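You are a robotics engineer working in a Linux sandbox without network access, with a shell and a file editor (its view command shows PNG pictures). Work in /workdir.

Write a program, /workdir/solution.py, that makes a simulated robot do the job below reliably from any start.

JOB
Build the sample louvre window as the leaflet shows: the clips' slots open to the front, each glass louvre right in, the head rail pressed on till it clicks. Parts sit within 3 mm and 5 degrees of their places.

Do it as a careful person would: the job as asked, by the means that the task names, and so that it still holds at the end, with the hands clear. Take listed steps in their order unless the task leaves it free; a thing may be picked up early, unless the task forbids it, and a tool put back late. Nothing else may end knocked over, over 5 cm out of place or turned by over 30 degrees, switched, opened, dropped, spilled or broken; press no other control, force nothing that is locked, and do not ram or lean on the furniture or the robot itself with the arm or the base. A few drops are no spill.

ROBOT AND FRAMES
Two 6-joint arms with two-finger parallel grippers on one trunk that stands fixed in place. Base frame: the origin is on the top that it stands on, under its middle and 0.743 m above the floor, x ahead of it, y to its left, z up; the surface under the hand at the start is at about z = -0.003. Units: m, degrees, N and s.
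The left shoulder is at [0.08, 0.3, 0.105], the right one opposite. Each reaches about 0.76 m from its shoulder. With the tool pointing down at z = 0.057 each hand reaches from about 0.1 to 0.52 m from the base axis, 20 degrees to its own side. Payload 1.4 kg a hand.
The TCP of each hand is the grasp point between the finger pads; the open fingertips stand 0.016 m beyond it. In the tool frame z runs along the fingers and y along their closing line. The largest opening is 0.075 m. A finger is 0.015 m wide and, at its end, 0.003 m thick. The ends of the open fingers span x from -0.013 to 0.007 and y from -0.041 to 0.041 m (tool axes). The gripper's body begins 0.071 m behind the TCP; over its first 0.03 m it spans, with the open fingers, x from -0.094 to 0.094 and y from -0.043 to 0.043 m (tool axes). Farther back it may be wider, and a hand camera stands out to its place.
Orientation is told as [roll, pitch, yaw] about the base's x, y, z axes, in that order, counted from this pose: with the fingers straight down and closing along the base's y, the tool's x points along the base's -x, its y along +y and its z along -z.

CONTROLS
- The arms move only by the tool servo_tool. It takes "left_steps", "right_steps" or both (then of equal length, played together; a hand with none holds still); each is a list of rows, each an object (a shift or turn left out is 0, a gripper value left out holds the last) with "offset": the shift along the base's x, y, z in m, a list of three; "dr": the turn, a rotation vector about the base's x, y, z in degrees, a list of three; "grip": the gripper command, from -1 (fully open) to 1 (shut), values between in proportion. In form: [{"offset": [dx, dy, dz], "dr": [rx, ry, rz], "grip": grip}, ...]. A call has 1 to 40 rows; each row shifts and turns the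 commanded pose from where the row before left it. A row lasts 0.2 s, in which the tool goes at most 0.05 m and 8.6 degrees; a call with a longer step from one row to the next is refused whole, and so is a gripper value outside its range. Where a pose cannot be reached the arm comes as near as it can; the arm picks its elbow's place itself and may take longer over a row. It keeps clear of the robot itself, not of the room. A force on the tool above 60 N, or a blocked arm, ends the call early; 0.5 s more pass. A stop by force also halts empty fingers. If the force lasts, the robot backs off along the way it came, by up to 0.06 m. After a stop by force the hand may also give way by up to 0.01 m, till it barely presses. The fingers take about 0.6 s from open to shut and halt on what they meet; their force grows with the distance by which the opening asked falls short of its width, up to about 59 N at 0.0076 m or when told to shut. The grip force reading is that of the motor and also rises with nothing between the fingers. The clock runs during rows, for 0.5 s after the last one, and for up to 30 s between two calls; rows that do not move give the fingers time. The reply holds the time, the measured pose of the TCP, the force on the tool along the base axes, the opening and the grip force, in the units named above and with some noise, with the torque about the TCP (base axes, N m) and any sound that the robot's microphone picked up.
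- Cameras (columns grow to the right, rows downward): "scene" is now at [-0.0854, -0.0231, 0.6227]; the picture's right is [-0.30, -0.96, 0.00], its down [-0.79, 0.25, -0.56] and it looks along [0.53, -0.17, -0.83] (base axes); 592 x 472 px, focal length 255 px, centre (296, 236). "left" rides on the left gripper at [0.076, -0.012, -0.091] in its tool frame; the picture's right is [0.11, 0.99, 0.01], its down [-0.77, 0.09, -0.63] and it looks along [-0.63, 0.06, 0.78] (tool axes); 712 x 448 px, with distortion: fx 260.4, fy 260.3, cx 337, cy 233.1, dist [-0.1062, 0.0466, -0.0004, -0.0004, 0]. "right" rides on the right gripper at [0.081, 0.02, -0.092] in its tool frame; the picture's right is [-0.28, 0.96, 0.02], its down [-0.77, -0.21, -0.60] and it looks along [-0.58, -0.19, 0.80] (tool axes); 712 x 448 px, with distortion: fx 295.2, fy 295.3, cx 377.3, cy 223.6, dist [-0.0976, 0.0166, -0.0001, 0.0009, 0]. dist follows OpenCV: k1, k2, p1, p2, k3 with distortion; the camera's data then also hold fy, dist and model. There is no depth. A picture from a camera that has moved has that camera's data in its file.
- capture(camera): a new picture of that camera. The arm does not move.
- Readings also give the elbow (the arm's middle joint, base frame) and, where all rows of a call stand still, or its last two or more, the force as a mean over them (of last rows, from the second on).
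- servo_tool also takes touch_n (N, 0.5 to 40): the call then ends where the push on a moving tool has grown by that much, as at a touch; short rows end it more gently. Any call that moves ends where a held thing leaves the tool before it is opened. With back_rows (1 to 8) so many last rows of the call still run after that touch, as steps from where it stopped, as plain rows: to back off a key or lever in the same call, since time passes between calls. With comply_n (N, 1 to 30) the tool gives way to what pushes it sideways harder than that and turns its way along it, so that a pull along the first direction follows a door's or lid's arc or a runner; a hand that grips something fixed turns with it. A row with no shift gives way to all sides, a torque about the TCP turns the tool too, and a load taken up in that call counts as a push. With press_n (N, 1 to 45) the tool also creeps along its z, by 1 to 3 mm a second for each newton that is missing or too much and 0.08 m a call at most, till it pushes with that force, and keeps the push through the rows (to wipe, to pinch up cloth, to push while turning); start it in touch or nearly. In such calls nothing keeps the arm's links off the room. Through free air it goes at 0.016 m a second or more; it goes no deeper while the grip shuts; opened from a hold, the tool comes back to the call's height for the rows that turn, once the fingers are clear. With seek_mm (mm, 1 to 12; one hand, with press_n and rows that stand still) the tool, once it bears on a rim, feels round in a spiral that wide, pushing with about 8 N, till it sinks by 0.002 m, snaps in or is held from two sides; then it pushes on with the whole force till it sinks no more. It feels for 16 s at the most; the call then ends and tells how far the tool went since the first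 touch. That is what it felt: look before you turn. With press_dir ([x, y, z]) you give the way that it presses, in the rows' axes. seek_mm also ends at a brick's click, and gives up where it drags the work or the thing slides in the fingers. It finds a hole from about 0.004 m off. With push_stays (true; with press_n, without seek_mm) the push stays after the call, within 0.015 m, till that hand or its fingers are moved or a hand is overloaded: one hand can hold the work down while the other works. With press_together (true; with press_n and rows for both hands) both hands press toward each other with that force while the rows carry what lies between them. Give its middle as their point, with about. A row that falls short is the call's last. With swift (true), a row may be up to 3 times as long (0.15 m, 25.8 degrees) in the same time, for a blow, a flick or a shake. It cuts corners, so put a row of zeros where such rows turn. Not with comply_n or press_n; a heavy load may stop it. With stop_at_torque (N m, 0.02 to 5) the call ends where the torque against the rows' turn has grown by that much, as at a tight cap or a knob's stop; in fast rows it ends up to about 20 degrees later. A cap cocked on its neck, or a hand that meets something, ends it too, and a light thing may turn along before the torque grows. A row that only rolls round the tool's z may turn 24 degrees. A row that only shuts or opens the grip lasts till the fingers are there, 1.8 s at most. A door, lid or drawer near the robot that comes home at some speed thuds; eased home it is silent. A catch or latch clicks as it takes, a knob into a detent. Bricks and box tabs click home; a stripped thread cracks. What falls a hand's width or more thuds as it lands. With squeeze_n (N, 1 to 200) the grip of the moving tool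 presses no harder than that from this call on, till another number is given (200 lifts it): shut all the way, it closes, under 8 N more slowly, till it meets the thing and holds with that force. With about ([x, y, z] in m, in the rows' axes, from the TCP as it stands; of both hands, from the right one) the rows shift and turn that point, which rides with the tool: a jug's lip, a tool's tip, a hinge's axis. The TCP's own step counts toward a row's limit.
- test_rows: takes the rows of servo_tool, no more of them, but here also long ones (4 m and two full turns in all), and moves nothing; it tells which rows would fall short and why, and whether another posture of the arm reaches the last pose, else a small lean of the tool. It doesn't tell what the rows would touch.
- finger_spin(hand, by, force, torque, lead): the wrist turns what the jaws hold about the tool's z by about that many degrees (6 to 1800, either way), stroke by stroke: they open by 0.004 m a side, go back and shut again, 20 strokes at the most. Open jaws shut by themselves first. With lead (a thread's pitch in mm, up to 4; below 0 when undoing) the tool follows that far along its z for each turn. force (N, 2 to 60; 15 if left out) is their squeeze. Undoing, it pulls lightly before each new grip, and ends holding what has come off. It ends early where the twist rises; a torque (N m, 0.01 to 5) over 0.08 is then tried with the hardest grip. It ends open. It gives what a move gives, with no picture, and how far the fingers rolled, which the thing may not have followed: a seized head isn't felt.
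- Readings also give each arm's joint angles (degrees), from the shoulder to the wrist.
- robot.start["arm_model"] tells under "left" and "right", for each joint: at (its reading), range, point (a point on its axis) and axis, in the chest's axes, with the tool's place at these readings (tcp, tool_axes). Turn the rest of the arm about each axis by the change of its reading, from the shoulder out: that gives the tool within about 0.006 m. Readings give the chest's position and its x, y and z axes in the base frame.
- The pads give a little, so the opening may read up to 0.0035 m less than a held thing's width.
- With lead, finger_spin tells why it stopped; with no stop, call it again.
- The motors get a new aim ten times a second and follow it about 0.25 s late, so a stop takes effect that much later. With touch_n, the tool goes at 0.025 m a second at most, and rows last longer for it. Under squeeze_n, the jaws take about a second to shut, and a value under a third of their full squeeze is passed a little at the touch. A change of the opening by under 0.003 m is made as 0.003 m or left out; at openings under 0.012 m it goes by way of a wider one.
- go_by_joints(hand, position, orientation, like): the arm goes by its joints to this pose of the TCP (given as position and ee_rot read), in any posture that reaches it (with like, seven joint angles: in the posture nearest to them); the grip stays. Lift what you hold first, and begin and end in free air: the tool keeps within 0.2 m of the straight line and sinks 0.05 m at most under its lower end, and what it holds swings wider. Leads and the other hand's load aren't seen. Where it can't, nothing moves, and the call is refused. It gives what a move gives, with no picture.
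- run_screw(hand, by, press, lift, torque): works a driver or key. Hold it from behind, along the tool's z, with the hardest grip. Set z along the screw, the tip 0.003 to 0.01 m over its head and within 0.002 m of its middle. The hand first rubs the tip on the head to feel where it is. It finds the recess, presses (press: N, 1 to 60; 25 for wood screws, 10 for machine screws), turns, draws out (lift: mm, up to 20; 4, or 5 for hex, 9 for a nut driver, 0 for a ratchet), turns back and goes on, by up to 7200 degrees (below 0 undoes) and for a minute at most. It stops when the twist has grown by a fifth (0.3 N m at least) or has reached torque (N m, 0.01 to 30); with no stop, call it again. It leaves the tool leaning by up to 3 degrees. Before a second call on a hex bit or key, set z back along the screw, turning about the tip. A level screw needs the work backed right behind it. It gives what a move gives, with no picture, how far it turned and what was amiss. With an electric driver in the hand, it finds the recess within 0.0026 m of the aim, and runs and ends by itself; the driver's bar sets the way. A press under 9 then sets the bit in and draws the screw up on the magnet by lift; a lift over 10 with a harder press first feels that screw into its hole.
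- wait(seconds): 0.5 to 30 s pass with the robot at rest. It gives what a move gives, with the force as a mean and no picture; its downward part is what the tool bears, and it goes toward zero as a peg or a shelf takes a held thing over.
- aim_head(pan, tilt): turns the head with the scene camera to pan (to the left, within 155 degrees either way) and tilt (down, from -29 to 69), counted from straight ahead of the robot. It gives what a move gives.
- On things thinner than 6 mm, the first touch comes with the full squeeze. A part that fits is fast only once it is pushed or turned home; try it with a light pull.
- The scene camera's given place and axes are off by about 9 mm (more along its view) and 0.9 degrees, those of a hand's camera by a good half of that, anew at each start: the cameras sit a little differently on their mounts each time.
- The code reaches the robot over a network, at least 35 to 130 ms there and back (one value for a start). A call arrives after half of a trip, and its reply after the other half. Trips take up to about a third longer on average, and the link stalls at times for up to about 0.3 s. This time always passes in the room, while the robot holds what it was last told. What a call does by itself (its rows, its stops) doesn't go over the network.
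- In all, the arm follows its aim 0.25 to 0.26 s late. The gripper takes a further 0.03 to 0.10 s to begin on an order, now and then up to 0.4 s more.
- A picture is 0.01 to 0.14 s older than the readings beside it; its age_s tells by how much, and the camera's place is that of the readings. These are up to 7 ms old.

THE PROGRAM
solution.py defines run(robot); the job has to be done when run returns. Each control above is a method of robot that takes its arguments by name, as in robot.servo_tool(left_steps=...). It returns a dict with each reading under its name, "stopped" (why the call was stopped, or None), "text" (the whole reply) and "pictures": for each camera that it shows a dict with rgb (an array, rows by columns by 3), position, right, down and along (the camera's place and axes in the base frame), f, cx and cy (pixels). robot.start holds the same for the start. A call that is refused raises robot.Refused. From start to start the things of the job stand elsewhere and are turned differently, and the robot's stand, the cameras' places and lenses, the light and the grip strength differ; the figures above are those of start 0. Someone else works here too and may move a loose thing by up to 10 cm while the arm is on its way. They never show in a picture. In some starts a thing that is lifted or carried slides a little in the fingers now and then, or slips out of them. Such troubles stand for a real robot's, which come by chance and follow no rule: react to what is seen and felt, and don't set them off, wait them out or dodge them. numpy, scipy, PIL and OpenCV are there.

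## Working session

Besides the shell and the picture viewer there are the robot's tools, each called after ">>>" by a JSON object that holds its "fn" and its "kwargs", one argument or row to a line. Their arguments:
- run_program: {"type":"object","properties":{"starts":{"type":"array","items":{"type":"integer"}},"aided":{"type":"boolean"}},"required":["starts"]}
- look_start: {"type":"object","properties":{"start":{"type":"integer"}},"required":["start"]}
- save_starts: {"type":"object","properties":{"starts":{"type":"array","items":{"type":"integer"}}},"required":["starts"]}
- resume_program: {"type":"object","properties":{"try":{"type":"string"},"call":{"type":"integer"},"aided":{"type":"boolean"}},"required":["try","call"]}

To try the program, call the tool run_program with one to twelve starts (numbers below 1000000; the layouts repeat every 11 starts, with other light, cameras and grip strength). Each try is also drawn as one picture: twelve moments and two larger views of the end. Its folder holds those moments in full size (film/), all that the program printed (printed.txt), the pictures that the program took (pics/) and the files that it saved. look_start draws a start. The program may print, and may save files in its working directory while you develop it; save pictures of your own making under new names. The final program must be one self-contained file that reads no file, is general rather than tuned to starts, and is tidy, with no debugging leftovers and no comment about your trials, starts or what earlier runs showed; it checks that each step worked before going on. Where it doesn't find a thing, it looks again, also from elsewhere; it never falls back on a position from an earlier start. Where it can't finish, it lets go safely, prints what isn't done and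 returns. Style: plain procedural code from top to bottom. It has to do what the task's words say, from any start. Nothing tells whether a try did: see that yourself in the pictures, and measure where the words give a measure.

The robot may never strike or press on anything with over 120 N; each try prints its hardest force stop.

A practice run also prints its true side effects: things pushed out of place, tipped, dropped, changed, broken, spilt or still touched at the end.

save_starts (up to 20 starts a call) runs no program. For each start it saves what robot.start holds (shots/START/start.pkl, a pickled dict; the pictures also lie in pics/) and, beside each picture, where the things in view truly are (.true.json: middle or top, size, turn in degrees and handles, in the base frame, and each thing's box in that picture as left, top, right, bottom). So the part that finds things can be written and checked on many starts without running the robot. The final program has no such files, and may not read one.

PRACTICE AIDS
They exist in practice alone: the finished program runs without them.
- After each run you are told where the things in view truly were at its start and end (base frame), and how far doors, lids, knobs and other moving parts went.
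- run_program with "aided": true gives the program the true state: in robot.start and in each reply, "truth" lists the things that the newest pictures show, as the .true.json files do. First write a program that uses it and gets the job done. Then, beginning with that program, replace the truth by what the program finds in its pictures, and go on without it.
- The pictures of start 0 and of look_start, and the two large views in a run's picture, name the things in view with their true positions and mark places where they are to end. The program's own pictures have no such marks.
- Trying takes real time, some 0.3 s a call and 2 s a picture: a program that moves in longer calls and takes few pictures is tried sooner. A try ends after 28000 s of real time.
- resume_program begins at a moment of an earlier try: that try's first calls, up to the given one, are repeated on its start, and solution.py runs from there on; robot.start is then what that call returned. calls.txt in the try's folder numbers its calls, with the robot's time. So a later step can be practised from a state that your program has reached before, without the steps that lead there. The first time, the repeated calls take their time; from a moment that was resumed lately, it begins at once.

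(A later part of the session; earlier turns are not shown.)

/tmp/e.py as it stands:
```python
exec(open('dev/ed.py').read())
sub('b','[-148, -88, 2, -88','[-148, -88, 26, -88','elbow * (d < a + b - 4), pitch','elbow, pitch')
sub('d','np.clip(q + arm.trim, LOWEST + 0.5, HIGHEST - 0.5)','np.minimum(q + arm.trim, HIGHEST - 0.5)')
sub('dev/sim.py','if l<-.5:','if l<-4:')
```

```bash
cd /workdir && cat src/f.py
```

```text
# ------------------------------------------------------------------ picking and placing


def width_across(thing, grip):
    """Width of a thing between the fingers."""
    body = grid(*thing.kind.hull[-1].reshape(3, 2))
    return np.ptp(body @ grip[:3, 1]) * size()


def opening_for(thing, grip):
    return min(75, width_across(thing, grip) + 22)


def scaled(m):
    m = np.array(m)
    m[..., :3, 3] *= size()
    return m


def before(arm, m, distance=45):
    """Where the tool stands before it goes in to grip; high up, the wrist has to lean outward."""
    m = pose(Z * distance / 2) @ m @ pose(-Z * distance * 0.7)
    for _ in range(distance // 15):
        q = solve(arm, m)
        lean = np.clip(q[..., 3:4] - 82, 0, 8) * -0.8
        m = plus(m, np.concatenate([0 * q[..., :3], apply(spin(Z, q[..., 0]), Y) * lean], -1))
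    return m


def untried(arm, poses):
    """Which of these tool poses are unlike all at which a grip has failed."""
    return np.all([abs(solve(arm, poses) - q).max(1) > 7 for q in arm.failed], 0)


def ease(arm, thing, at, grips):
    """Free space for each grip on a thing at that pose; below zero if it can't be had."""
    poses = at @ grips
    gap = np.full(len(poses), -1.0)
    i = np.flatnonzero((poses[:, 2, 2] < -0.4) & among(held(arm), (None, thing)))
    for back in (0, 45):
        i = i[leeway(solve(arm, before(arm, poses[i], back))) > 3] if len(i) else i
    gap[i] = 20
    for back in (0, 22, 45):
        if len(i):
            free = clearance(arm, solve(arm, before(arm, poses[i], back)), opening_for(thing, grips[0]), [thing])
            gap[i] = np.minimum(gap[i], free - 2)
            i = i[gap[i] > 0]
    return np.where(untried(arm, poses), gap, -1)


def check(arm, *things, sigmas=None):
    """Takes a picture with that hand and says whether all these things are where they should be."""
    shot = take(arm)
    return all([observe(shot, t, SLIP if is_arm(t.on) else loose(4, 3) if sigmas is None else sigmas)
                for t in things])


SLIP = np.array([3, 0.5, 3, 1, 6, 1])


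def holds(arm, thing):
    return abs(arm.width - width_across(thing, inv(thing.pose))) < 4


def above(arm, m):
    """Where the tool takes a thing that it lifts: straight up, if it can."""
    return pose(Z * 40) @ m if leeway(solve(arm, pose(Z * 40) @ m)) > 3 else before(arm, m)


def approach(arm, thing, grip, opening):
    """Takes the empty hand to a grip. False if there is no way or the thing isn't there."""
    set_opening(arm, opening)
    if not travel(arm, solve(arm, before(arm, place(thing) @ grip))):
        return False
    if not check(arm, thing):
        search(thing)
        return False
    target = place(thing) @ grip
    glide(arm, before(arm, target, 22), target, step=12)
    settle(arm, target, 2.5, 2)
    if norm(minus(target, tool(arm))) < 9:
        return True
    print("short", minus(target, tool(arm)))  # dev
    arm.failed.append(solve(arm, target))
    glide(arm, before(arm, target), step=12)
    return False


def pick(arm, thing, grip):
    """Grips a thing and lifts it. False, with the hand empty, if that fails."""
    if not approach(arm, thing, grip, opening_for(thing, grip)):
        return False
    target, thing.home = place(thing) @ grip, (thing.on, inv(place(thing.on)) @ place(thing))
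    set_opening(arm, 0)
    put(thing, arm, target @ inv(grip), (1.5, 1.5, 1.5, 1, 1.5, 1))
    thing.pose[1, 3] = inv(grip)[1, 3]
    note("picked", thing.kind.name, arm.width, minus(target, tool(arm)))  # dev
    if holds(arm, thing) and thing is not W.frame:
        glide(arm, above(arm, target), step=10)
    if holds(arm, thing) and check(arm, thing):
        note("grip", minus(inv(tool(arm)) @ place(thing), inv(grip)))  # dev
        return True
    arm.failed.append(solve(arm, target))
    if holds(arm, thing):
        glide(arm, target, step=12)
    let_go(arm, thing, target @ inv(grip))
    return False


def carrying(arm, at):
    """The tool pose that brings what the hand holds to this pose."""
    return at @ inv(place(held(arm))) @ tool(arm)


def let_go(arm, thing, at):
    """Opens the hand on a thing that rests at that pose, backs off and sees where it is."""
    set_opening(arm, opening_for(thing, inv(thing.pose)))
    put(thing, thing.home[0], at, loose(3, 3))
    glide(arm, before(arm, tool(arm), 22), before(arm, tool(arm)), step=15)
    if not check(arm, thing, sigmas=loose(8, 10)):
        search(thing)


def set_down(arm, at):
    thing = held(arm)
    if not travel(arm, solve(arm, above(arm, carrying(arm, at)))):
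        raise Trouble("no way to set down the " + thing.kind.name)
    check(arm, thing)
    glide(arm, pose(Z * 3) @ carrying(arm, at), step=12)
    settle(arm, carrying(arm, at), 1.5, 1)
    let_go(arm, thing, at)


def free_spots(thing, avoid):
    """Places on the table with room for a thing, the handiest first, clear of these poses of the frame."""
    spots = grid(range(120, 640, 20), range(-560, 200, 20), 15)
    spots = spots[[cv2.pointPolygonTest(W.top, (x, y), True) > 30 for x, y, _ in spots]]
    gap = np.minimum(room(spots, 0, [thing], thing.kind.radius + 50), box_distance(PLATES, spots))
    for at in avoid:
        gap = np.minimum(gap, box_distance(FRAME.hull * size(), apply(inv(at), spots)) - 25)
    reach = norm((spots - W.right.shoulder)[:, :2], axis=1)
    cost, chosen = norm(spots - middle(thing), axis=1) / 12 + ((reach - 380) / 25) ** 2 - gap, []
    for i in np.argsort(cost):
        if gap[i] > 38 and all(norm(spots[i, :2] - c) > 60 for c in chosen):
            chosen.append(spots[i, :2])
    return chosen[:10]


def plan_move(thing, avoid):
    """First step (arm, grip, new pose) of the regrips that lead to one of the right hand's final grips."""
    grips, finals = scaled(thing.kind.grips), final_grips(thing.kind)
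    bias = np.tile(np.linspace(0, 14, len(grips)), 2) + np.repeat([6, 0], len(grips))

    def options(at):
        return np.concatenate([ease(arm, thing, at, grips) for arm in W.arms])

    now = options(place(thing))
    faces = thing.kind.faces[:1 if place(thing)[2, 2] > 0.9 else None]
    for spot in free_spots(thing, avoid) if now.max() > 0 else ():
        poses = np.concatenate([resting(thing.kind, spot, np.arange(0, 360, 20), face) for face in faces])
        value = np.array([ease(W.right, thing, at, finals).max() for at in poses])
        if value.max() <= 0:
            continue
        twist = [abs(solve(W.right, at @ finals)[:, 5]).min() for at in poses]
        value, best = np.where(value > 0, value - np.divide(twist, 8), -np.inf), []
        table = np.array([options(at) for at in poses])
        table = np.where(table > 0, table / 2 - bias / 2 - 30, -np.inf)
        for _ in range(4):
            onward = table + value[:, None]
            value = np.maximum(value, (table + onward.max(0)).max(1))
        onward += np.where(now > 0, now - bias, -np.inf)
        if np.isfinite(onward.max()):
            i, j = np.unravel_index(onward.argmax(), onward.shape)
            return W.arms[j // len(grips)], grips[j % len(grips)], poses[i]
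    return None


def shift(thing, avoid=()):
    """Sets a thing down where it is better to take. False if no hand can do that."""
    move = plan_move(thing, avoid)
    if move:
        arm, grip, at = move
        note("shift", thing.kind.name, thing.number, arm.name, middle(thing), at[:2, 3], yaw_of(at))  # dev
        if pick(arm, thing, grip):
            set_down(arm, at)
        if arm is W.left:
            rest(arm)
    return bool(move)


def plan_rake(thing, pinch):
    """Tool poses that pull a thing toward the right shoulder as far as there is room, or None."""
    arm, ways = W.right, []
    top = apply(place(thing), thing.kind.corners * size())[:, 2].max()
    outward = spin(Z, np.degrees(np.arctan2(*(middle(thing) - arm.shoulder)[1::-1])))
    tilts, rolls = grid(range(20, 72, 3), (0, 15, -15, 30, -30) if pinch else (0, 30, -30, 60, -60)).T
    hands = np.concatenate([outward @ spin(Z, swing) @ spin(Y, 180 - tilts) @ spin(Z, rolls, -15 * Z)
                            for swing in (0, 20, -20)])
    for x, beyond, veer in grid((-95, 95) if thing is W.rail else 0, (7, 0, -7) if pinch else (34, 26, 18, 10),
                                (0, -15, 15, -30, 30, -45, 45)):
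        tip = apply(place(thing), (thing.kind.middle + x * X) * size()) + apply(outward, beyond * X)
        tip[2] = top - 10 * pinch
        tips = apply(spin(Z, veer, tip) @ outward, grid(-np.arange(0, 200 if x else 100, 15), 0, 0))
        free = (room(tips * (1, 1, 0), 30, [thing]) > 0) & (norm(tips - arm.shoulder, axis=1) > 440)
        tips = tips[:3 + np.cumprod(free[3:]).sum()]
        slack = np.min([leeway(solve(arm, before(arm, pose(tip) @ hands, d))) for d in (0, 45)], 0)
        for hand in hands[slack > 3]:
            q = solve(arm, pose(tips) @ hand)
            gaps = np.where(leeway(q) > 3, clearance(arm, q, 70 * pinch, [thing]), 0)
            count = np.cumprod(gaps > 4).sum()
            if count > 2:
                merit = count + beyond + gaps[:count].min() - norm(tip - arm.shoulder) / 40 - abs(veer) / 30
                ways.append((merit, pose(tips[:count]) @ hand))
                if gaps[:count].min() > 12:
                    break
    return max(ways, key=lambda way: way[0])[1] if ways else None


def rake(thing):
    """Pulls a thing nearer that lies too far off: pinched at its top, or else hooked by its far edge."""
    arm = W.right
    for pinch in (False,) if thing is W.rail else (True, False):
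        way = plan_rake(thing, pinch) if norm(middle(thing) - arm.shoulder) > 460 else None
        if way is None:
            continue
        way = inv(place(thing)) @ way
        note("rake", thing.kind.name, pinch, middle(thing), len(way), way[0][:3, 3], solve(arm, place(thing) @ way[0]))  # dev
        if approach(arm, thing, way[0], 70 * pinch):
            way = place(thing) @ way
            set_opening(arm, 0)
            glide(arm, *(pose(Z * (0 if pinch else -14)) @ way), step=8)
            set_opening(arm, 75 * pinch)
            put(thing, None, pose((way[-1] - way[0])[:3, 3] * (1 if pinch else 0.6)) @ place(thing), loose(9, 9))
            glide(arm, pose(Z * 12) @ way[-1], before(arm, way[-1]), step=15)
            search(thing)
        return True
    return False


def fetch(things):
    """Gets one of the things into the right hand with one of its final grips."""
    finals = final_grips(things[0].kind)
    for _ in range(12):
        if held(W.right):
            return held(W.right)
        gaps = np.array([ease(W.right, thing, place(thing), finals) for thing in things])
        if gaps.max() > 0:
            i, j = np.unravel_index(gaps.argmax(), gaps.shape)
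            pick(W.right, things[i], finals[j])
        else:
            things.sort(key=lambda t: norm(middle(t) - W.right.shoulder))
            if not any(map(shift, things)) and not any(map(rake, things)):
                break
    raise Trouble("can't get hold of a " + things[0].kind.name)


# ------------------------------------------------------------------ taking a louvre


def way_in(arm, poses, opening):
    """Least free space on a straight way in to each of these tool poses; below zero if there is none."""
    gap = np.full(len(poses), 30.0)
    for back in (0, 10, 20, 35, 55):
        i = np.flatnonzero(gap > 0)
        if len(i):
            q = solve(arm, poses[i] @ pose(-back * Z))
            fine = leeway(q) > 4
            gap[i[~fine]] = -1
            if fine.any():
                gap[i[fine]] = np.minimum(gap[i[fine]], clearance(arm, q[fine], opening))
    return gap


def reach_in(arm, louvre, grip, opening):
    """Takes the open fingers straight onto a louvre, looking twice on the way."""
    set_opening(arm, opening)
    there = travel(arm, solve(arm, place(louvre) @ grip @ pose(-55 * Z)))
    for back in (32, 0):
        if not there or not check(arm, louvre):
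            arm.failed.append(solve(arm, place(louvre) @ grip))
            raise Trouble("the hand did not get to the louvre")
        target = place(louvre) @ grip @ pose(-back * Z)
        glide(arm, target, step=6)
        settle(arm, target, 1.5, 2)


def by_middle(grips):
    """Which of these grips hold a louvre by the middle of a long edge, as it has to be for the frame."""
    return (abs(grips[..., 0, 3]) < 25) & (abs(grips[..., 2, 2]) > 0.92)


def plan_scoop(louvre):
    """The best (arm, grip, slant of the fingers against that grip, opening) for a fallen louvre."""
    points = np.r_[grid((0, -45, 45, -86, 86), 0, (-26, 26)), grid((-89, 89), 0, 0)]
    faces = scaled(np.concatenate([grips_round(point, 0 * X, [0]) for point in points]))
    faces = faces[box_distance(LOUVRE.hull * size(), apply(faces, -17 * Z)) > 0]
    options = [(faces, slant, 22 + 0.35 * abs(slant)) for slant in (0, -12, 12, -24, 24, -34, 34)]
    if 70 * size() < 74.6:
        edges = np.concatenate([grips_round(x * X, 90 * X, [18]) for x in (-40, 40, -60, 60)])
        options.append((edges[abs(edges[:, 1, 2]) > 0.98], 0, 82))
    plans = []
    for arm, (grips, slant, opening) in itertools.product(W.arms, options):
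        poses = place(louvre) @ slanted(grips, slant)
        gaps = way_in(arm, poses, opening)
        merits = np.minimum(gaps, 5) - abs(slant) / 12 + (2 if arm is W.right else 4 * by_middle(grips))
        plans += [(merits[i], arm, grips[i], slant, opening) for i in np.flatnonzero((gaps > 1) & untried(arm, poses))]
    if not plans:
        raise Trouble("no hand can get at the fallen louvre")
    return max(plans, key=lambda plan: plan[0])[1:]


def slanted(grips, slant):
    return grips @ spin(X, slant, 4 * Z) @ pose(-4 * Z)


def scoop(louvre):
    """Picks up a fallen louvre: by its faces where it juts out, or else across its width."""
    arm, grip, slant, opening = plan_scoop(louvre)
    note("scoop", arm.name, grip[:3, 3], grip[:3, 2], slant, opening)  # dev
    W.fallen.append(louvre)
    if opening > 70:
        # One finger goes down beside an edge and slides up to it; that leaves the most room for the other.
        reach_in(arm, louvre, grip @ pose(-8 * Z), opening)
        touch, target = 35 * size() - 39.5, place(louvre) @ grip
        shifts = [(0, touch + 7, -5), (0, touch + 7, 3), (0, touch, 3), (0, touch, 8), (0, touch, 8), (0, -2, 6)]
        glide(arm, *(target @ spin(X, [5, 5, 5, 0, 0, 0], shifts)), step=2)
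        set_opening(arm, 0)
    else:
        # Under a light squeeze, the louvre swings into line with the fingers as they rise.
        reach_in(arm, louvre, slanted(grip, slant), opening)
        target = place(louvre) @ slanted(grip, slant)
        set_opening(arm, 0, squeeze_n=14)
        lowest = [apply(at, LOUVRE.corners * size())[:, 2].min() for at in (place(louvre), target @ inv(grip))]
        glide(arm, pose(Z * max(lowest[0] - lowest[1], 0)) @ target, step=5)
        set_opening(arm, 0, squeeze_n=200)
    arm.failed.append(solve(arm, target))
    note("scooped", arm.width, arm.force)  # dev
    if abs(arm.width - width_across(louvre, grip)) > 4:
        glide(arm, target, step=6)
        set_opening(arm, opening)
        glide(arm, target @ pose(-55 * Z), step=8)
        raise Trouble("the fingers missed the fallen louvre")
    put(W.fallen.pop(), arm, tool(arm) @ inv(grip), SLIP)
    glide(arm, above(arm, tool(arm)), step=6)
    check(arm, louvre)


def hand_over(louvre):
    """Passes a louvre to the other hand: to the right one by an end, to the left one by a long edge."""
    giver, taker = louvre.on, other_arm(louvre.on)
    grips = LOUVRE.grips if taker is W.left else spin(Y, 90, 62 * X) @ LOUVRE.grips
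    grips = scaled(W.random.choice(np.r_[grips, spin(Y, 180) @ grips], 20000))
    poses = pose(W.random.uniform((200, -40, 200), (420, 140, 400), (len(grips), 3)),
                 Rotation.random(len(grips), W.random).as_rotvec(degrees=True))
    giving, taking = solve(giver, carrying(giver, poses)), solve(taker, poses @ grips)
    slack = np.minimum.reduce([leeway(giving), leeway(taking), giving[:, 1] + 45, taking[:, 1] + 45])
    rest(taker)
    set_opening(taker, 30)
    for i in np.argsort(-slack)[:200]:
        if (slack[i] > 4 and clearance(giver, giving[[i]])[0] > 25 and apart(giver, giving[i], taking[i]) > 6
                and way_in(taker, (poses @ grips)[[i]], 30)[0] > 20 and travel(giver, giving[i])):
            break
    else:
        raise Trouble("the hands can't meet to pass the louvre")
    note("hand_over", giver.name, poses[i][:3, 3], giving[i], taking[i], apart(giver, giving[i], taking[i]))  # dev
    check(giver, louvre)
    reach_in(taker, louvre, grips[i], 30)
    set_opening(taker, 0)
    if abs(taker.width - width_across(louvre, grips[i])) < 3:
        put(louvre, taker, tool(taker) @ inv(grips[i]), SLIP / 2)
    free = other_arm(louvre.on)
    set_opening(free, free.width + 22)
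    glide(free, tool(free) @ pose(-55 * Z), step=8)
    rest(free)
    check(louvre.on, louvre)


def take_louvre():
    """Gets a louvre into the left hand: first one that has fallen, else the next from the stand."""
    arm, grips = W.left, scaled(LOUVRE.grips)
    for _ in range(8):
        louvre = held(arm) or held(W.right)
        if louvre and louvre.on is arm and by_middle(inv(place(louvre)) @ tool(arm)):
            return louvre
        if louvre:
            hand_over(louvre)
            continue
        fallen = [t for t in spare(LOUVRE) if t.on is None]
        louvres = fallen or sorted(spare(LOUVRE), key=lambda t: middle(t)[1])
        gaps = np.array([ease(arm, t, place(t), grips) for t in louvres])
        i, j = np.unravel_index(np.minimum(gaps, 5).argmax(), gaps.shape)
        if gaps.max() > 0:
            pick(arm, louvres[i], grips[j])
        elif fallen:
            scoop(fallen[0])
    raise Trouble("can't get hold of a louvre")


# ------------------------------------------------------------------ the frame


def workable(poses, grips):
    """Those of the grips with which the right hand can hold a part at all these poses in the frame."""
    grips, site = scaled(grips), place(W.frame) if on_site(20, 10) else W.site
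    slack = np.min([leeway(solve(W.right, site @ at @ grips)) for at in poses], 0)
    return grips[slack >= min(5, slack.max())]


def clip_at(kind, height):
    """Pose in the frame of a clip whose underside is at that nominal height."""
    return scaled(spin(Z, 0 if kind is LEFT_CLIP else 180, (kind.side * CLIP_X, 0, height + CLIP_HEIGHT / 2)))


def leaning(kind, lean, gap, height):
    """Pose in the frame of a clip that leans on a corner of its foot, so far off the channel's corner."""
    corner = np.array([-17, -12 * kind.side, -20]) * size()
    tilt = pose(corner + (gap, kind.side * gap, height), (8 * kind.side * lean, -11 * lean, 0))
    return clip_at(kind, JAMB_TOP) @ tilt @ pose(-corner)


def final_grips(kind):
    """Across the part's width, with the hand leaning toward the right shoulder once it is in the frame."""
    if kind is RAIL:
        grips = workable([spin(Z, 180, Z * (JAMB_TOP * size() + 35))], spin(Y, [156, 150, 144, 138], Z * 17))
        return np.r_[grips, spin(Z, 180) @ grips]
    turn, x = (180, 13) if kind is LEFT_CLIP else (0, 4)
    return workable([leaning(kind, lean, 2, 22) for lean in (0, 1)],
                    spin(Z, turn, (x, 0, 12)) @ spin(Y, np.arange(154, 130, -4)))


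def off_frame(thing, poses):
    """Least distance of a thing from the frame at these poses."""
    points = apply(inv(poses) @ place(thing), thing.kind.points[::10] * size())
    return box_distance(FRAME.hull * size(), points.reshape(-1, 3)).min()


def frame_way():
    """Poses through which to slide the frame: in line with the right arm, its front to the left one."""
    start, ways = place(W.frame), []
    rim = np.r_[grid(range(-145, 146, 29), (-55, 0, 55), 10), grid((-125, 125), 0, (100, 200))] * size()
    small = spare(LEFT_CLIP, RIGHT_CLIP, RAIL)
    share = np.linspace(0, 1, 25)[:, None]
    far = min(360, 730 - 380 * size())  # the hand has to reach over the farther jamb
    reaches = np.unique(np.maximum(far - np.array([0, 15, 30]), 305))
    for bearing, reach, dx, dy in grid(range(18, 39, 4), reaches, (0, -40, 40), (0, 40, 80)):
        goal = resting(FRAME, apply(spin(Z, bearing, W.right.shoulder), X * reach)[:2], bearing + 180)
        way = pose(np.sin(share * np.pi) * (dx, dy, 0)) @ plus(start, share * minus(goal, start))
        points = apply(way, rim).reshape(-1, 3)
        gap = np.minimum(room(points, 0, small + whole(W.frame)), box_distance(PLATES, points)).min()
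        front = room(apply(goal, rim), 0, small + whole(W.frame), 110).min()
        swept = [t for t in small if off_frame(t, way) < 4 or off_frame(t, goal) < 35]
        cost = 3 * max(0, 20 - gap) - front / 7 + 8 * len(swept) + (bearing - 31) ** 2 / 5 + (abs(dx) + dy) / 20
        ways.append((cost, way, swept))
    return min(ways, key=lambda w: w[0])[1:]


def on_site(shift, turn):
    miss = np.full(6, np.inf) if W.site is None else minus(place(W.frame), W.site)
    return norm(miss[:2]) < shift and abs(miss[5]) < turn


def drag(way):
    """Slides the frame, held by a jamb, as far through these poses as one grip allows."""
    arm, frame = W.right, W.frame
    grips = scaled([spin(Z, yaw, (side * JAMB_X, 0, JAMB_TOP - 36)) @ spin(Y, 180 + tilt) for tilt, side, yaw
                    in grid((0, -12, 12, -24, 24, -36, 36, -50), (-1, 1), (0, 180, 90, 270))])
    fine = [(gap > 0) & (leeway(q) > 4) & (clearance(arm, q, 30, whole(frame)) > 8)
            for gap, q in zip(ease(arm, frame, place(frame), grips), (solve(arm, way @ grip) for grip in grips))]
    reached = np.cumprod(fine, 1).sum(1)
    note("drag", reached.max())  # dev
    if reached.max() < 2 or not pick(arm, frame, grips[reached.argmax()]):
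        return
    way, grip = way[:reached.max()], inv(way[0]) @ tool(arm)
    glide(arm, *(way[1:] @ grip), step=12)
    aim = way[-1]
    for _ in range(3):
        seen = observe(take(arm), frame, np.full(6, 4.0))
        miss = minus(way[-1], place(frame)) * (1, 1, 0, 0, 0, 1)
        note("dragged", seen, minus(way[-1], place(frame)))  # dev
        if not seen or max(norm(miss[:2]) / 8, abs(miss[5]) / 3) < 1:
            break
        aim = plus(aim, 0.8 * miss)
        glide(arm, aim @ grip, step=8)
    glide(arm, tool(arm))
    let_go(arm, frame, resting(FRAME, place(frame)[:2, 3], yaw_of(place(frame))))
    note("dragged", minus(place(frame), way[-1]))  # dev


def turn_frame():
    """Clears the way and slides the frame to where both hands can work on it, unless it is there."""
    if on_site(20, 10):
        return
    for _ in range(6):
        way, swept = frame_way()
        W.site = way[-1]
        note("way", way[-1][:2, 3], yaw_of(way[0]), yaw_of(way[-1]), len(swept))  # dev
        for thing in swept:
            if thing is not W.rail:
                shift(thing, way)
        drag(way)
        if on_site(15, 7):
            return
    raise Trouble("the frame can't be turned toward the hands")
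```

```bash
cd /workdir && cat src/g.py
```

```text
# ------------------------------------------------------------------ building

NUDGE = np.array([3, 3, 0.3, 0.6, 0.1, 1])
SEATED = np.array([0.5, 0.5, 0.7, 1, 0.5, 0.7])


def watch(arm, point, side, whim=5):
    """Takes that hand to where it sees a point of the frame from one of the frame's sides."""
    at = place(W.frame)
    shots = (look(arm, apply(at, np.multiply(point, size())), distance, at[:3, :3] @ side, cone, W.frame, whim)
             for distance, cone in ((245, 35), (290, 50)))
    return next(filter(None, shots), None)


def measure(part):
    """Sees with both hands where the frame and the held part are. False if one of them is gone."""
    arm, frame_seen, part_seen = part.on, [], []
    for each in (arm, other_arm(arm)):
        shot = take(each)
        frame_seen.append(observe(shot, W.frame, NUDGE))
        part_seen.append(observe(shot, part, SLIP))
    return holds(arm, part) and any(part_seen) and part_seen[1] is not False and any(frame_seen)


def offset(part, at):
    """Shift and turn of a part against a pose in the frame, in that pose's axes."""
    return minus(inv(place(W.frame) @ at) @ place(part), np.eye(4))


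def proud(part, at):
    """How far the worse end of a part stands out beyond a pose in the frame."""
    miss = offset(part, at)
    note("proud", part.kind.name, miss)  # dev
    return miss[2] + np.radians(abs(miss[4])) * part.kind.corners[-1, 0] if norm(miss[:2]) < 7 else np.inf


def holding_at(part, at):
    """The tool pose that brings a held part to this pose in the frame."""
    return carrying(part.on, place(W.frame) @ at)


def face_outward(part, seat):
    """Of the two ways round that a held part fits its seat, takes the easier one for the arm."""
    ways = part.pose @ spin(Z, [0, 180])
    part.pose = ways[leeway(solve(part.on, place(W.frame) @ seat @ inv(ways))).argmax()]


def lead_in(part, ways, inside, *view):
    """Tries ways of poses in the frame, the first three by sight and the rest by feel, till a part is inside."""
    arm, name = part.on, part.kind.name
    if not travel(arm, solve(arm, holding_at(part, ways[0][0]))):
        raise Trouble("the " + name + " did not get to the frame")
    arm.bound = solve(arm, holding_at(part, inside @ pose(-50 * Z)))
    watch(other_arm(arm), *view) or rest(other_arm(arm))
    arm.bound = None
    for far, near, nearest, *by_feel in ways:
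        for at, tolerance in ((near, 3), (nearest, 1.3)):
            if not measure(part):
                raise Trouble("the " + name + " or the frame is out of place")
            glide(arm, holding_at(part, at), step=5)
            settle(arm, holding_at(part, at), tolerance, 2)
        note("nearest", offset(part, nearest))  # dev
        glide(arm, *holding_at(part, np.repeat(by_feel, 4, 0)), step=2)
        if measure(part) and proud(part, inside) < 0:
            return
        if not holds(arm, part):
            set_opening(arm, opening_for(part, inv(part.pose)))
        glide(arm, pose(20 * (place(W.frame) @ inside)[:3, 2]) @ tool(arm), holding_at(part, far), step=4)
        settle(arm, holding_at(part, far), 3, 1)
    raise Trouble("the " + name + " does not go in")


def confirm(arm, part, side):
    """Sees with that hand, if need be from several places, that a part sits in its seat."""
    shot = take(arm)
    for attempt in range(7):
        if shot and observe(shot, W.frame, NUDGE) and observe(shot, part, 3 * SEATED):
            miss = offset(part, part.pose)
            note("seated", part.kind.name, miss)  # dev
            if abs(miss[2]) < 3 and norm(miss[:2]) < 6 and norm(miss[3:]) < 5:  # sideways, the seat holds it
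                rest(W.left)
                return
            put(part, W.frame, place(W.frame) @ part.pose, SEATED)
        rest(other_arm(arm))
        if attempt == 2:
            search(W.frame)
        shot = watch(arm, np.minimum(part.pose[:3, 3] / size(), 150), side, 200)
    search(part)
    raise Trouble("the " + part.kind.name + " did not stay in its seat")


def lower(clip, height):
    """Takes a clip down its channel as far as the hand has room, easing off wherever it sticks."""
    arm, heights, stuck = clip.on, range(JAMB_TOP - 18, height, -4), 0
    # Drawn a little toward the shoulder, the clip comes free as the wrist yields, instead of wedging.
    down = holding_at(clip, pose(1.5 * X) @ np.array([clip_at(clip.kind, h) for h in heights]))
    down = down[:max(3, np.cumprod(clearance(arm, solve(arm, down), 60, [clip]) > 4).sum())]
    done = 0
    while done < len(down) and stuck < 3:
        steps = down[done:done + 4]
        glide(arm, *steps, step=5)
        lag = minus(tool(arm), steps[-1])[2]
        note("lower", done, minus(tool(arm), steps[-1]))  # dev
        done += len(steps)
        if lag > 5:
            done, stuck = max(0, done - 1 - int(lag / 4)), stuck + 1
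            glide(arm, *(down[done] @ spin(Y, [0, 2, -2, 0])), step=2)
    return down[0]


def fit_clip(kind, level):
    """Dips a corner of the clip's foot into the channel, slides it to the walls, stands it up and lowers it."""
    turn_frame()
    arm, height, clip = W.right, SILL_TOP + level * CLIP_HEIGHT, fetch(spare(kind))

    def at(lean, gap, rise, pull=0):
        # Under a downward push the soft wrist yields outward, away from the near jamb's back wall.
        return pose(X * (pull if kind is RIGHT_CLIP else 0.4 * gap)) @ leaning(kind, lean, gap, rise)

    ways = [[at(0.7, 2, 25), at(1, gap, 9), at(1, gap, 5), at(1, gap, -3), at(1, gap, -10, 2),
             at(1, -1.5, -10, 5), at(0, -1.5, -11, 5), at(0, 0, -16)] for gap in (1.7, 2.5, 1, 2)]
    lead_in(clip, ways, clip_at(kind, JAMB_TOP - 6), (kind.side * CLIP_X, 0, 170), (0, -1, 0.5))
    top = lower(clip, height)
    set_opening(arm, 44 * size() + 15)
    put(clip, W.frame, place(W.frame) @ clip_at(kind, height), SEATED)
    glide(arm, top, before(arm, pose(Z * 19) @ top, 30), step=15)
    confirm(W.left, clip, (-0.4 * kind.side, -1, 0.6))


def fit_louvre(level):
    """Leads one corner of a louvre into the mouth of its slot, then the other, and pushes it right in."""
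    turn_frame()
    arm, louvre, corner = W.left, take_louvre(), np.array([97.7, 0, -35]) * size()
    height = SILL_TOP + level * CLIP_HEIGHT
    seat = scaled(spin(X, 90 - SLOT_SLOPE, (0, 13.9, height + 5.7)) @ pose(Z * 35))
    face_outward(louvre, seat)

    def at(out, lead=0, gap=0, up=0, twist=0):
        turn = np.degrees(np.array([0, lead, -twist]) / (2 * corner[0]))
        return seat @ pose(corner + (-gap, up, out * size()), turn) @ pose(-corner)

    ways = [[at(out, 14, gap, up) for out in (78, 62, 57, 44)]
            + [at(44, 14, gap, 4), at(37, 16, gap, 3), at(37, 16, -2, 0, -2.5), at(37, 7, -2, 0, -2.5),
               at(37, 7, -2, 0, 2.5), at(32, 0, -1, 0, 1.5)]
            for gap, up in ((2.5, -2.5), (3.5, -3.5), (2.5, -1.5), (4, -2.5))]
    lead_in(louvre, ways, at(39), (0, -35, height + 26), (0, -0.2, 1))
    for beyond in (4, 9, 15):
        glide(arm, holding_at(louvre, at(-beyond)), step=3)
        if not measure(louvre) or proud(louvre, seat) < 1.5:
            break
    if holds(arm, louvre) and proud(louvre, seat) > 2.5:
        glide(arm, holding_at(louvre, at(78)), step=4)
        raise Trouble("the louvre does not go right in")
    home = tool(arm)
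    put(louvre, W.frame, place(W.frame) @ seat, SEATED)
    glide(arm, home)
    set_opening(arm, 26)
    glide(arm, home @ pose(-55 * Z), step=12)
    confirm(W.right, louvre, (0, -0.3, 1))


def clicked():
    return "snap" in W.heard or "click" in W.heard


def press(arm, at, point, force):
    """Presses down with a point of the tool, ever harder till the rail clicks or that force is reached."""
    q = solve(arm, at)
    way = q - np.outer(np.arange(0, force + 5, 4), give(arm, q, point))
    for i in range(1, len(way)):
        if clicked() or arm.force[2] > force or not follow(arm, way[[i]], still=2):
            break
    note("pressed", 4 * i, arm.force, minus(tool(arm), at))  # dev
    follow(arm, way[i - 1::-1])


def fit_rail():
    """Dips the back edges of the rail's plugs into the jambs, slides them to the wall and pushes them in."""
    turn_frame()
    arm, rail, seat = W.right, fetch([W.rail]), scaled(spin(Z, 180, Z * JAMB_TOP))
    face_outward(rail, seat)
    W.heard = ""

    def at(lean, x, gap, rise, dip=0):
        edge = np.array([0, -11.5, -10]) * size()
        return seat @ pose((x, edge[1] + gap, rise), (9 * lean, dip, 0)) @ pose(-edge)

    ways = [[at(0.7, 0, gap, 22), at(1, x, gap, 8), at(1, x, gap, 4), at(1, x, gap, -3), at(1, x, gap, -8, 1),
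             at(1, x, -4, -8, 1), at(0, x, -3, -10, 1), at(0, -1, -1, -15, 2.5)]
            for x, gap in ((-0.7, 1.5), (-2, 2.5), (0.5, 0.5), (-3, 1.5))]
    lead_in(rail, ways, seat @ pose(Z * 8.5 * size()), (0, 0, 170), (0, -1, 0.3))
    press(arm, tool(arm), 10 * Z, 10)
    home = tool(arm)
    put(rail, W.frame, place(W.frame) @ seat @ pose(Z * (0 if clicked() else 1.5)), SEATED)
    glide(arm, home)
    set_opening(arm, 58)
    glide(arm, before(arm, home, 22), before(arm, home), step=12)
    confirm(W.left, rail, (0, -1, 0.3))


def press_rail_home():
    """Till the rail clicks, presses on its middle and its ends with the fingers as upright as they go."""
    arm = W.right
    for x in (0, 70, -50, 0):
        poses = place(W.frame) @ scaled(spin(Z, 180, (x, 0, JAMB_TOP + 17))) @ spin(Y, np.arange(170, 140, -2))
        poses = poses @ pose(-16 * Z)
        target = poses[np.minimum(leeway(solve(arm, poses)), 5).argmax()]
        if not clicked() and travel(arm, solve(arm, before(arm, target))):
            if observe(take(arm), W.rail, SEATED) is False:
                raise Trouble("the frame is out of place")
            set_opening(arm, 12)
            glide(arm, pose(Z * 6) @ target, step=8)
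            settle(arm, pose(Z * 6) @ target, 2, 2)
            press(arm, target, 16 * Z, 52)
            glide(arm, pose(Z * 6) @ target, before(arm, target), step=12)
    if not clicked():
        raise Trouble("the head rail does not click")
    put(W.rail, W.frame, place(W.frame) @ scaled(spin(Z, 180, Z * JAMB_TOP)), SEATED)
    confirm(W.left, W.rail, (0, -1, 0.3))


# ------------------------------------------------------------------ the job


def put_away(arm):
    """Sets down what a hand holds: where it was taken, or else on a free place. False if there is none."""
    thing = held(arm)
    places = [place(thing.home[0]) @ thing.home[1]]
    if thing.kind is not LOUVRE:
        places += [pose(np.r_[spot - places[0][:2, 3], 0]) @ places[0] for spot in free_spots(thing, ())]
    for at in [pose(Z * lift) @ at for lift in (0, 4, 8) for at in places]:
        if ease(arm, thing, at, (inv(place(thing)) @ tool(arm))[None])[0] > 0:
            set_down(arm, at)
            return True
    return False


def recover():
    """After a step has failed: finds what has fallen and the frame, and frees the hands for a new try."""
    for arm in W.arms:
        send(arm, [], still=3)
        if held(arm):
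            observe(take(arm), held(arm), 3 * SLIP)
    search(W.frame)
    while W.fallen:
        search(W.fallen.pop())
    for arm in W.arms:
        if held(arm) and held(arm).kind is not LOUVRE:
            put_away(arm)
        rest(arm)


def persist(step, *arguments):
    for attempt in range(5):
        try:
            if attempt:
                recover()
            return step(*arguments)
        except Trouble as trouble:
            if attempt == 4:
                raise
            print("Trying again:", trouble)


def give_up(trouble):
    missing = [t.kind.name for t in spare(LEFT_CLIP, RIGHT_CLIP, LOUVRE, RAIL)]
    print("The window is not finished: %s. Not fitted: %s." % (trouble, ", ".join(missing) or "see before"))
    for arm in W.arms:
        try:
            if held(arm) and not put_away(arm):
                print("Still in the %s hand, for want of a safe place: a %s." % (arm.name, held(arm).kind.name))
        except (Trouble, Lost) as more:
            print("While emptying the %s hand: %s." % (arm.name, more))


def run(robot):
    begin(robot)
    try:
        survey()
        checkpoint("survey")  # dev
        persist(turn_frame)  # dev
        checkpoint("frame")  # dev
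        for level in range(4):
            for kind in (LEFT_CLIP, RIGHT_CLIP):
                persist(fit_clip, kind, level)
                checkpoint(kind.name[0].upper() + str(level))  # dev
            persist(fit_louvre, level)
            checkpoint("G" + str(level))  # dev
        persist(fit_rail)
        persist(press_rail_home)
        print("The window is built.")
    except (Trouble, Lost, robot.Refused) as trouble:
        give_up(trouble)
    for arm in W.arms:
        rest(arm)
```

```bash
cd /workdir && cat src/e.py
```

```text
# ------------------------------------------------------------------ finding the things


def of_kind(*kinds):
    return [t for t in W.things if any(t.kind is kind for kind in kinds)]


def spare(*kinds):
    return [t for t in of_kind(*kinds) if t.on is not W.frame]


def middle(thing):
    return apply(place(thing), thing.kind.middle * size(thing))


def raise_arms():
    for arm in W.arms:
        x, y, _ = tool(arm)[:3, 3] - arm.shoulder
        glide(arm, *[aloft(arm, np.degrees(np.arctan2(y, x)), np.hypot(x, y), height, tilt)
                     for height, tilt in ((160, 8), (240, 28), (360, 52))])
        rest(arm)


def tones(shot, thing, points):
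    """The picture's logarithmic colours at points of a thing, and which of them are in view."""
    m, lens = relative(shot, thing, W.x), camera(shot)
    at = pixels(shot, apply(m, points))
    seen = (in_picture(shot, at) & ~behind_boxes(thing.kind.boxes[:2], points, inv(m)[:3, 3])
            & ~covered(apply(place(thing), points * size()), lens[:3, 3], [thing]))
    tone = cv2.remap(shot.tone, np.float32([at]), None, cv2.INTER_LINEAR, borderMode=cv2.BORDER_REPLICATE)
    return 2 * np.log(tone[0]), seen


def read_letter(shot, clip):
    """The kind of a clip by the letter on its top, or None if that can't be read."""
    points, fits = grid(np.arange(3.5, 14, 0.5), np.arange(-6, 6.6, 0.5), 20), []
    tone, seen = tones(shot, clip, points)
    level = np.c_[points[:, :2], np.ones(len(points))]
    ink = level @ np.linalg.lstsq(level, tone[:, 1], rcond=None)[0] - tone[:, 1]
    blur = 0.4 + 0.5 * norm(camera(shot)[:3, 3] - middle(clip)) / shot.lens[0, 0]
    for kind in (LEFT_CLIP, RIGHT_CLIP):
        stroke = np.linspace(kind.letter[:-1], kind.letter[1:], 15).reshape(-1, 2)
        fits.append(max(
            np.corrcoef(ink, np.exp(-(cdist(points[:, :2] + d, stroke).min(1) / blur) ** 2 / 2))[0, 1]
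            for d in grid((-0.7, 0, 0.7), (-0.7, 0, 0.7))) if seen.all() and ink.std() > 0.02 else 0)
    note("letter", np.round(fits, 2))  # dev
    if max(fits) > 0.72 and abs(fits[0] - fits[1]) > 0.17:
        return (LEFT_CLIP, RIGHT_CLIP)[np.argmax(fits)]
    return None


def nose_evidence(shot):
    """Above zero if the sill's nose is on the side where the estimate has it."""
    evidence = 0
    for side in (-1, 1):
        rows = [tones(shot, W.frame, grid(range(-90, 91, 6), side * y, z))
                for y, z in ((28, 19), (38, 16), (10, 32))]
        seen = np.all([row[1] for row in rows], 0)
        if seen.sum() > 8:
            nose, base, sill = (np.median(row[0][seen] @ (1, -1, 0)) for row in rows)
            evidence -= side * (np.clip((nose - base) / max(sill - base, 0.1), 0, 1) - 0.5)
    note("nose", round(evidence, 2))  # dev
    return evidence


def adopt(shot, kind, at, sigmas):
    """Adds a thing that was found, if its edges bear it out."""
    thing = new_thing(kind, None, at, sigmas)
    if observe(shot, thing) and (kind is not CLIP or read_letter(shot, thing)):
        return thing
    W.things.pop()
    W.x, W.cov = W.x[:-6], W.cov[:-6, :-6]
    return None


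def find_big_things():
    """Finds the frame, the louvres' stand and the rail from the head; returns hints of clips."""
    for pan, tilt in ((-15, 55), (0, 45), (-30, 45), (15, 60)):
        W.robot.aim_head(pan=pan, tilt=tilt)
        shot = take(None)
        for kind in (FRAME, FULL_STAND, RAIL):
            for rate, at in [] if of_kind(kind) else find(shot, kind):
                if rate > 0.25 and adopt(shot, kind, at, loose(12, 3)):
                    break
        if len(W.things) == 3:
            W.frame, W.stand, W.rail = (of_kind(kind)[0] for kind in (FRAME, FULL_STAND, RAIL))
            return shot
    raise Lost("the frame, the louvres and the head rail were not all found")


def climb(merit, tries, steps):
    """The best merit and its try, by breeding from ever fewer of the best tries."""
    for keep in (300, 200, 150, 100, 70, 50, 35, 25, 15, 10, 5, 3, 1):
        rates = np.concatenate([merit(part) for part in np.array_split(tries, 20)])
        best = tries[np.argsort(-rates)[:keep]]
        scatter = W.random.normal(0, steps, (1500, len(steps))) * W.random.uniform(0.2, 1.2, (1500, 1))
        tries = np.r_[best, np.resize(best, scatter.shape) + scatter]
    return rates.max(), best[0]


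def find_leaflet(views):
    """Adds the leaflet, so that the arms keep clear of it, where its print fits all these pictures."""
    points = grid(range(-204, 205, 17), 0, range(5, 300, 15))
    pattern = (box_distance(LEAFLET_INK, points) < 0) * 1.0
    pattern = (pattern - pattern.mean()) / pattern.var() / len(points)

    def standing(tries):
        return place(None) @ spin(Z, tries[:, 2], tries[:, :3] * (1, 1, 0)) @ spin(X, -30)

    def contrast(tries):
        at = apply(standing(tries), points * tries[:, 3, None, None])
        return np.mean([lookup(shot, shot.ink, pixels(shot, apply(inv(lens), at))) @ pattern
                        for shot, lens in views], 0)

    tries = W.random.uniform((150, -700, 90, 0.9), (800, -300, 200, 1.1), (30000, 4))
    rate, best = climb(contrast, tries, (7, 7, 1.5, 0.015))
    note("leaflet", round(rate, 2), best)  # dev
    if rate > 0.25:
        leaflet = new_thing(LEAFLET, None, standing(best[None])[0], loose(8, 2))
        leaflet.size = unknowns([0.02])[0]
        W.x[leaflet.size] = np.log(best[3])


def clips_missing():
    return min(len(of_kind(LEFT_CLIP)), len(of_kind(RIGHT_CLIP))) < 4


def sight_frame(shot):
    """Observes the frame from a hand. If it fits better elsewhere, the arm is farther off than it was thought."""
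    seen, cov = observe(shot, W.frame), W.cov.copy()
    for share in (0.25, 0.6) if seen is False else ():
        doubt(shot.arm, share * shot.arm.sigmas)
        fitted = fit(shot, W.frame, *expect(shot, W.frame)[:2])
        if fitted and fitted.match > 0.52 and fitted.count > 200 and observe(shot, W.frame):
            return True
    W.cov = cov
    return seen


def study(shot):
    """Checks the known things in a picture of the survey and adds the clips that are new in it."""
    if shot is None:
        return
    if sight_frame(shot):
        W.front += nose_evidence(shot)
    if W.front < 0:
        W.frame.pose, W.front = W.frame.pose @ spin(Z, 180), -W.front
    for thing in W.things:
        if thing is not W.frame and thing.kind is not LEAFLET:
            observe(shot, thing)
    for rate, at in find(shot, CLIP, most=5) if clips_missing() else ():
        close = norm(at[:3, 3] - camera(shot)[:3, 3]) < 1.3 * shot.lens[0, 0]
        if rate > 0.3 and room(at[None, :3, 3], 0)[0] > 10:
            clip = close and adopt(shot, CLIP, at, loose(4, 4))
            if clip:
                clip.kind = read_letter(shot, clip)
            elif rate > 0.45:
                W.hints.append(at[:3, 3])


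def find_clips():
    """Looks closely at each hint of a clip, twice at most, and then all over the table."""
    spots, visited = list(grid((600, 450, 150, 300, 750, 60), (-300, -100, -450, 80, 200), 20)), np.zeros((0, 3))
    while clips_missing():
        if not spots or len(visited) > 70:
            raise Lost("not all of the clips were found")
        spot = (W.hints or spots).pop(0)
        visits = (norm(visited - spot, axis=1) < 30).sum()
        if visits < 2 and room(spot[None], 0)[0] > 10:
            visited = np.r_[visited, [spot]]
            note("hint", spot)  # dev
            shots = (look(arm, spot, 220, whim=30) for arm in W.arms[::1 if visits and spot[1] > -100 else -1])
            shot = next(filter(None, shots), None)
            study(shot)
            if shot and shot.arm is W.left:
                rest(W.left)


def survey():
    """Finds all things and, by seeing them from many sides, the errors of both arms."""
    raise_arms()
    shot = find_big_things()
    W.hints = [at[:3, 3] for rate, at in find(shot, CLIP, most=12)]
    W.front, W.unseen, views = 0, 50, []
    for _ in range(5):
        study(look(W.left, middle(W.frame), 320, Y + Z, thing=W.frame, whim=3000))
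    for x, y, dx in grid((430, 280, 600), (-540, -400), (0.3, -0.1)):
        shot = None if of_kind(LEAFLET) else look(W.left, (x, y, 100), 560, (dx, 1, 0.6), 25)
        if shot:
            study(shot)
            views.append((shot, camera(shot)))
            if len(views) > 1:
                find_leaflet(views[-2:])
    for distance in (260, 200):
        study(look(W.left, middle(W.stand), distance, thing=W.stand, whim=300))
    rest(W.left)
    for distance in (380, 380, 340, 300, 300):
        study(look(W.right, middle(W.frame), distance, cone=55, thing=W.frame, whim=3000))
    study(look(W.right, middle(W.rail), 280, thing=W.rail))
    find_clips()
    W.stand.kind, W.unseen = STAND, -50
    for y in STAND_SLOTS:
        new_thing(LOUVRE, W.stand, place(W.stand) @ pose(np.array([0, y, 43]) * size()), (1, 0.7, 0.3, 1, 0.2, 0.3))
    feet = [apply(place(t), t.kind.corners * size(t) * (0.6 if t is W.rail else 1))[:, :2]
            for t in of_kind(FRAME, STAND, RAIL, LEFT_CLIP, RIGHT_CLIP, LEAFLET)]
    W.top = cv2.convexHull(np.float32(np.vstack(feet + [grid(0, (-380, 350))])))
    rest(W.right)


def open_side(thing):
    """Whence a thing is seen best: from above, and the frame also from its broad side."""
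    across = place(thing)[:3, 1]
    return Z + across * np.sign(across[1]) * (thing is W.frame)


def views_round(thing):
    """Pictures of a thing's last place, of its surroundings and then of the whole table."""
    height, distance, cone = (90, 400, 35) if thing is W.frame else (20, 250, 60)
    near = middle(thing) * (1, 1, 0) + grid((0, -90, 90), (0, -90, 90), height)
    yield from map(take, W.arms)
    for i, point in enumerate(np.r_[near, grid((300, 500, 120, 680), (-350, -150, 50, -500, 200), height)]):
        if i == (0 if thing is W.frame else 2):
            for arm in W.arms:
                rest(arm)
            yield take(None)
        arm = W.left if point[1] > 50 or thing is W.frame else W.right
        yield look(arm, point, distance, open_side(thing), cone, thing, 60)


def close_look(thing, distance, side=Z, cone=50):
    """A picture of a thing by the nearer hand, or else the other one, or None."""
    at, across = middle(thing), place(thing)[:3, 0] * (thing.kind.radius > 60)
    shots = (look(arm, at, distance, side, cone, thing, 60, across) for arm in W.arms[::1 if at[1] > 50 else -1])
    return next(filter(None, shots), None)


def turn_letter_out(clip):
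    """Settles which end of a clip, whose outline is known, bears its letter. False if it is another clip."""
    for _ in range(4):
        end = place(clip)[:3, 2]
        shot = end[2] > -0.5 and close_look(clip, 190, end + 0.9 * Z, 35 + 25 * end[2])
        if shot and not observe(shot, clip, loose(3, 3)):
            return False
        if shot and read_letter(shot, clip):
            return read_letter(shot, clip) is clip.kind
        clip.pose = clip.pose @ spin(X, 180)
    clip.pose = clip.pose @ spin(X, 180)
    return place(clip)[2, 2] < -0.5


def make_out(shot, thing, last, reach):
    """Puts a lost thing where it fits this picture best, within that reach. False if it fits nowhere."""
    kind, witness, spot, merits = CLIP if hasattr(thing.kind, "letter") else thing.kind, thing, middle(thing), []
    if thing is W.stand:
        kind, witness = loaded_stand([t.pose[1, 3] / size() for t in whole(thing)[1:]]), whole(thing)[1]
    if thing is not W.frame:
        observe(shot, W.frame)
    least, count = (0.08, 150) if thing is W.frame else (0.25, 40)  # louvres hide much of the frame's colour
    put(thing, None, pose(-1000 * Z), loose(4, 4))
    for rate, at in [f for face in kind.faces[:5] for f in find(shot, kind, face, 3, spot, reach) if f[0] > least]:
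        if len(kind.faces) == 1 and at[:3, 0] @ last[:3, 0] < 0:
            at = at @ spin(Z, 180)
        put(thing, None, at, loose(5, 4))
        fitted = fit(shot, witness, *expect(shot, witness)[:2])
        if fitted and fitted.count > count and fitted.match > 0.55:
            merits.append((fitted.match + rate / 3 + 0.04 * at[2, 2], at))
    note("cands", np.round([m[0] for m in merits], 2))  # dev
    put(thing, None, max(merits, key=lambda merit: merit[0])[1] if merits else last, loose(5, 4))
    return bool(merits) and observe(shot, thing)


def stray_glass(shot):
    """How well each pixel would lie on, and how badly beside, a louvre that is not yet accounted for."""
    glass, known = shot.colours["cyan"][0], np.ones(shot.last[::-1] + 1, np.uint8)
    at, _, hidden = on_table(shot, 4, 32)
    known[2:-2, 2:-2] = 0
    known[tuple(at[hidden].astype(int).T[::-1])] = 1
    known = cv2.dilate(known, np.ones((7, 7)))
    return [cv2.GaussianBlur(np.where(known, level, glass), (0, 0), 2) for level in (0.35, 0)]


def search_louvre(louvre):
    """Finds a fallen louvre, however it lies, by its colour in pictures from several sides."""
    last, spot, views = place(louvre), middle(louvre) * (1, 1, 0) + 40 * Z, []
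    core = grid(range(-92, 93, 23), 0, (-29, 0, 29)) * size()
    halo = np.r_[grid(range(-90, 91, 45), 0, (-44, 44)), grid((-106, 106), 0, (-25, 0, 25))] * size()

    def lying(tries):
        return place(None) @ spin(Z, tries[:, 5], tries[:, :3]) @ spin(Y, tries[:, 4]) @ spin(X, tries[:, 3])

    def merit(tries):
        return np.mean([lookup(shot, image, pixels(shot, apply(inv(lens) @ lying(tries), points))).mean(1) * weight
                        for shot, lens, images in views
                        for image, points, weight in zip(images, (core, halo), (2, -1))], 0)

    for turn in range(0, 1700, 100):
        put(louvre, None, pose(-1000 * Z), loose(4, 4))
        side = apply(spin(Z, turn), (0.5, 0, 1))
        shot = next(filter(None, (look(arm, spot, 300, side, 22, W.stand) for arm in W.arms)), None)
        if shot:
            observe(shot, W.frame)
            views.append((shot, camera(shot), stray_glass(shot)))
        if shot and len(views) > 2:
            tries = W.random.uniform((*(spot[:2] - 160), 0, 0, -12, 0), (*(spot[:2] + 160), 80, 180, 12, 180), (40000, 6))
            rate, best = climb(merit, tries, (8, 8, 6, 8, 3, 5))
            note("glass", round(rate, 2), best)  # dev
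            put(louvre, None, lying(best[None])[0], (4, 4, 4, 4, 4, 2))
            if rate > 0.5 and observe(shot, louvre):
                shot = close_look(louvre, 230, apply(spin(Z, 150), side), 30)
                if shot and observe(shot, louvre):
                    note("found", middle(louvre), place(louvre)[2, :3])  # dev
                    return
            spot = best[:3] * (1, 1, 0) + 40 * Z if rate > 0.5 else spot
    put(louvre, None, last, loose(4, 4))
    raise Lost("a fallen louvre is not to be found")


def search(thing):
    """Finds a thing again that isn't where it was thought to be."""
    note("search", thing.kind.name, middle(thing))  # dev
    thing = W.stand if thing.on is W.stand else thing
    if thing.kind is LOUVRE:
        return search_louvre(thing)
    last, radius = place(thing), thing.kind.radius
    for i, shot in enumerate(views_round(thing)):
        if shot and make_out(shot, thing, last, radius + (110 if i < 7 else 1000)):
            shot = close_look(thing, 170 + radius, open_side(thing), 35 if thing is W.frame else 65)
            if shot and make_out(shot, thing, last, radius + 10) and (
                    not hasattr(thing.kind, "letter") or read_letter(shot, thing) is thing.kind
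                    or turn_letter_out(thing)):
                note("found", middle(thing), turn_of(place(thing)))  # dev
                return
        put(thing, None, last, loose(4, 4))
    raise Lost("the " + thing.kind.name + " is not to be found")
```

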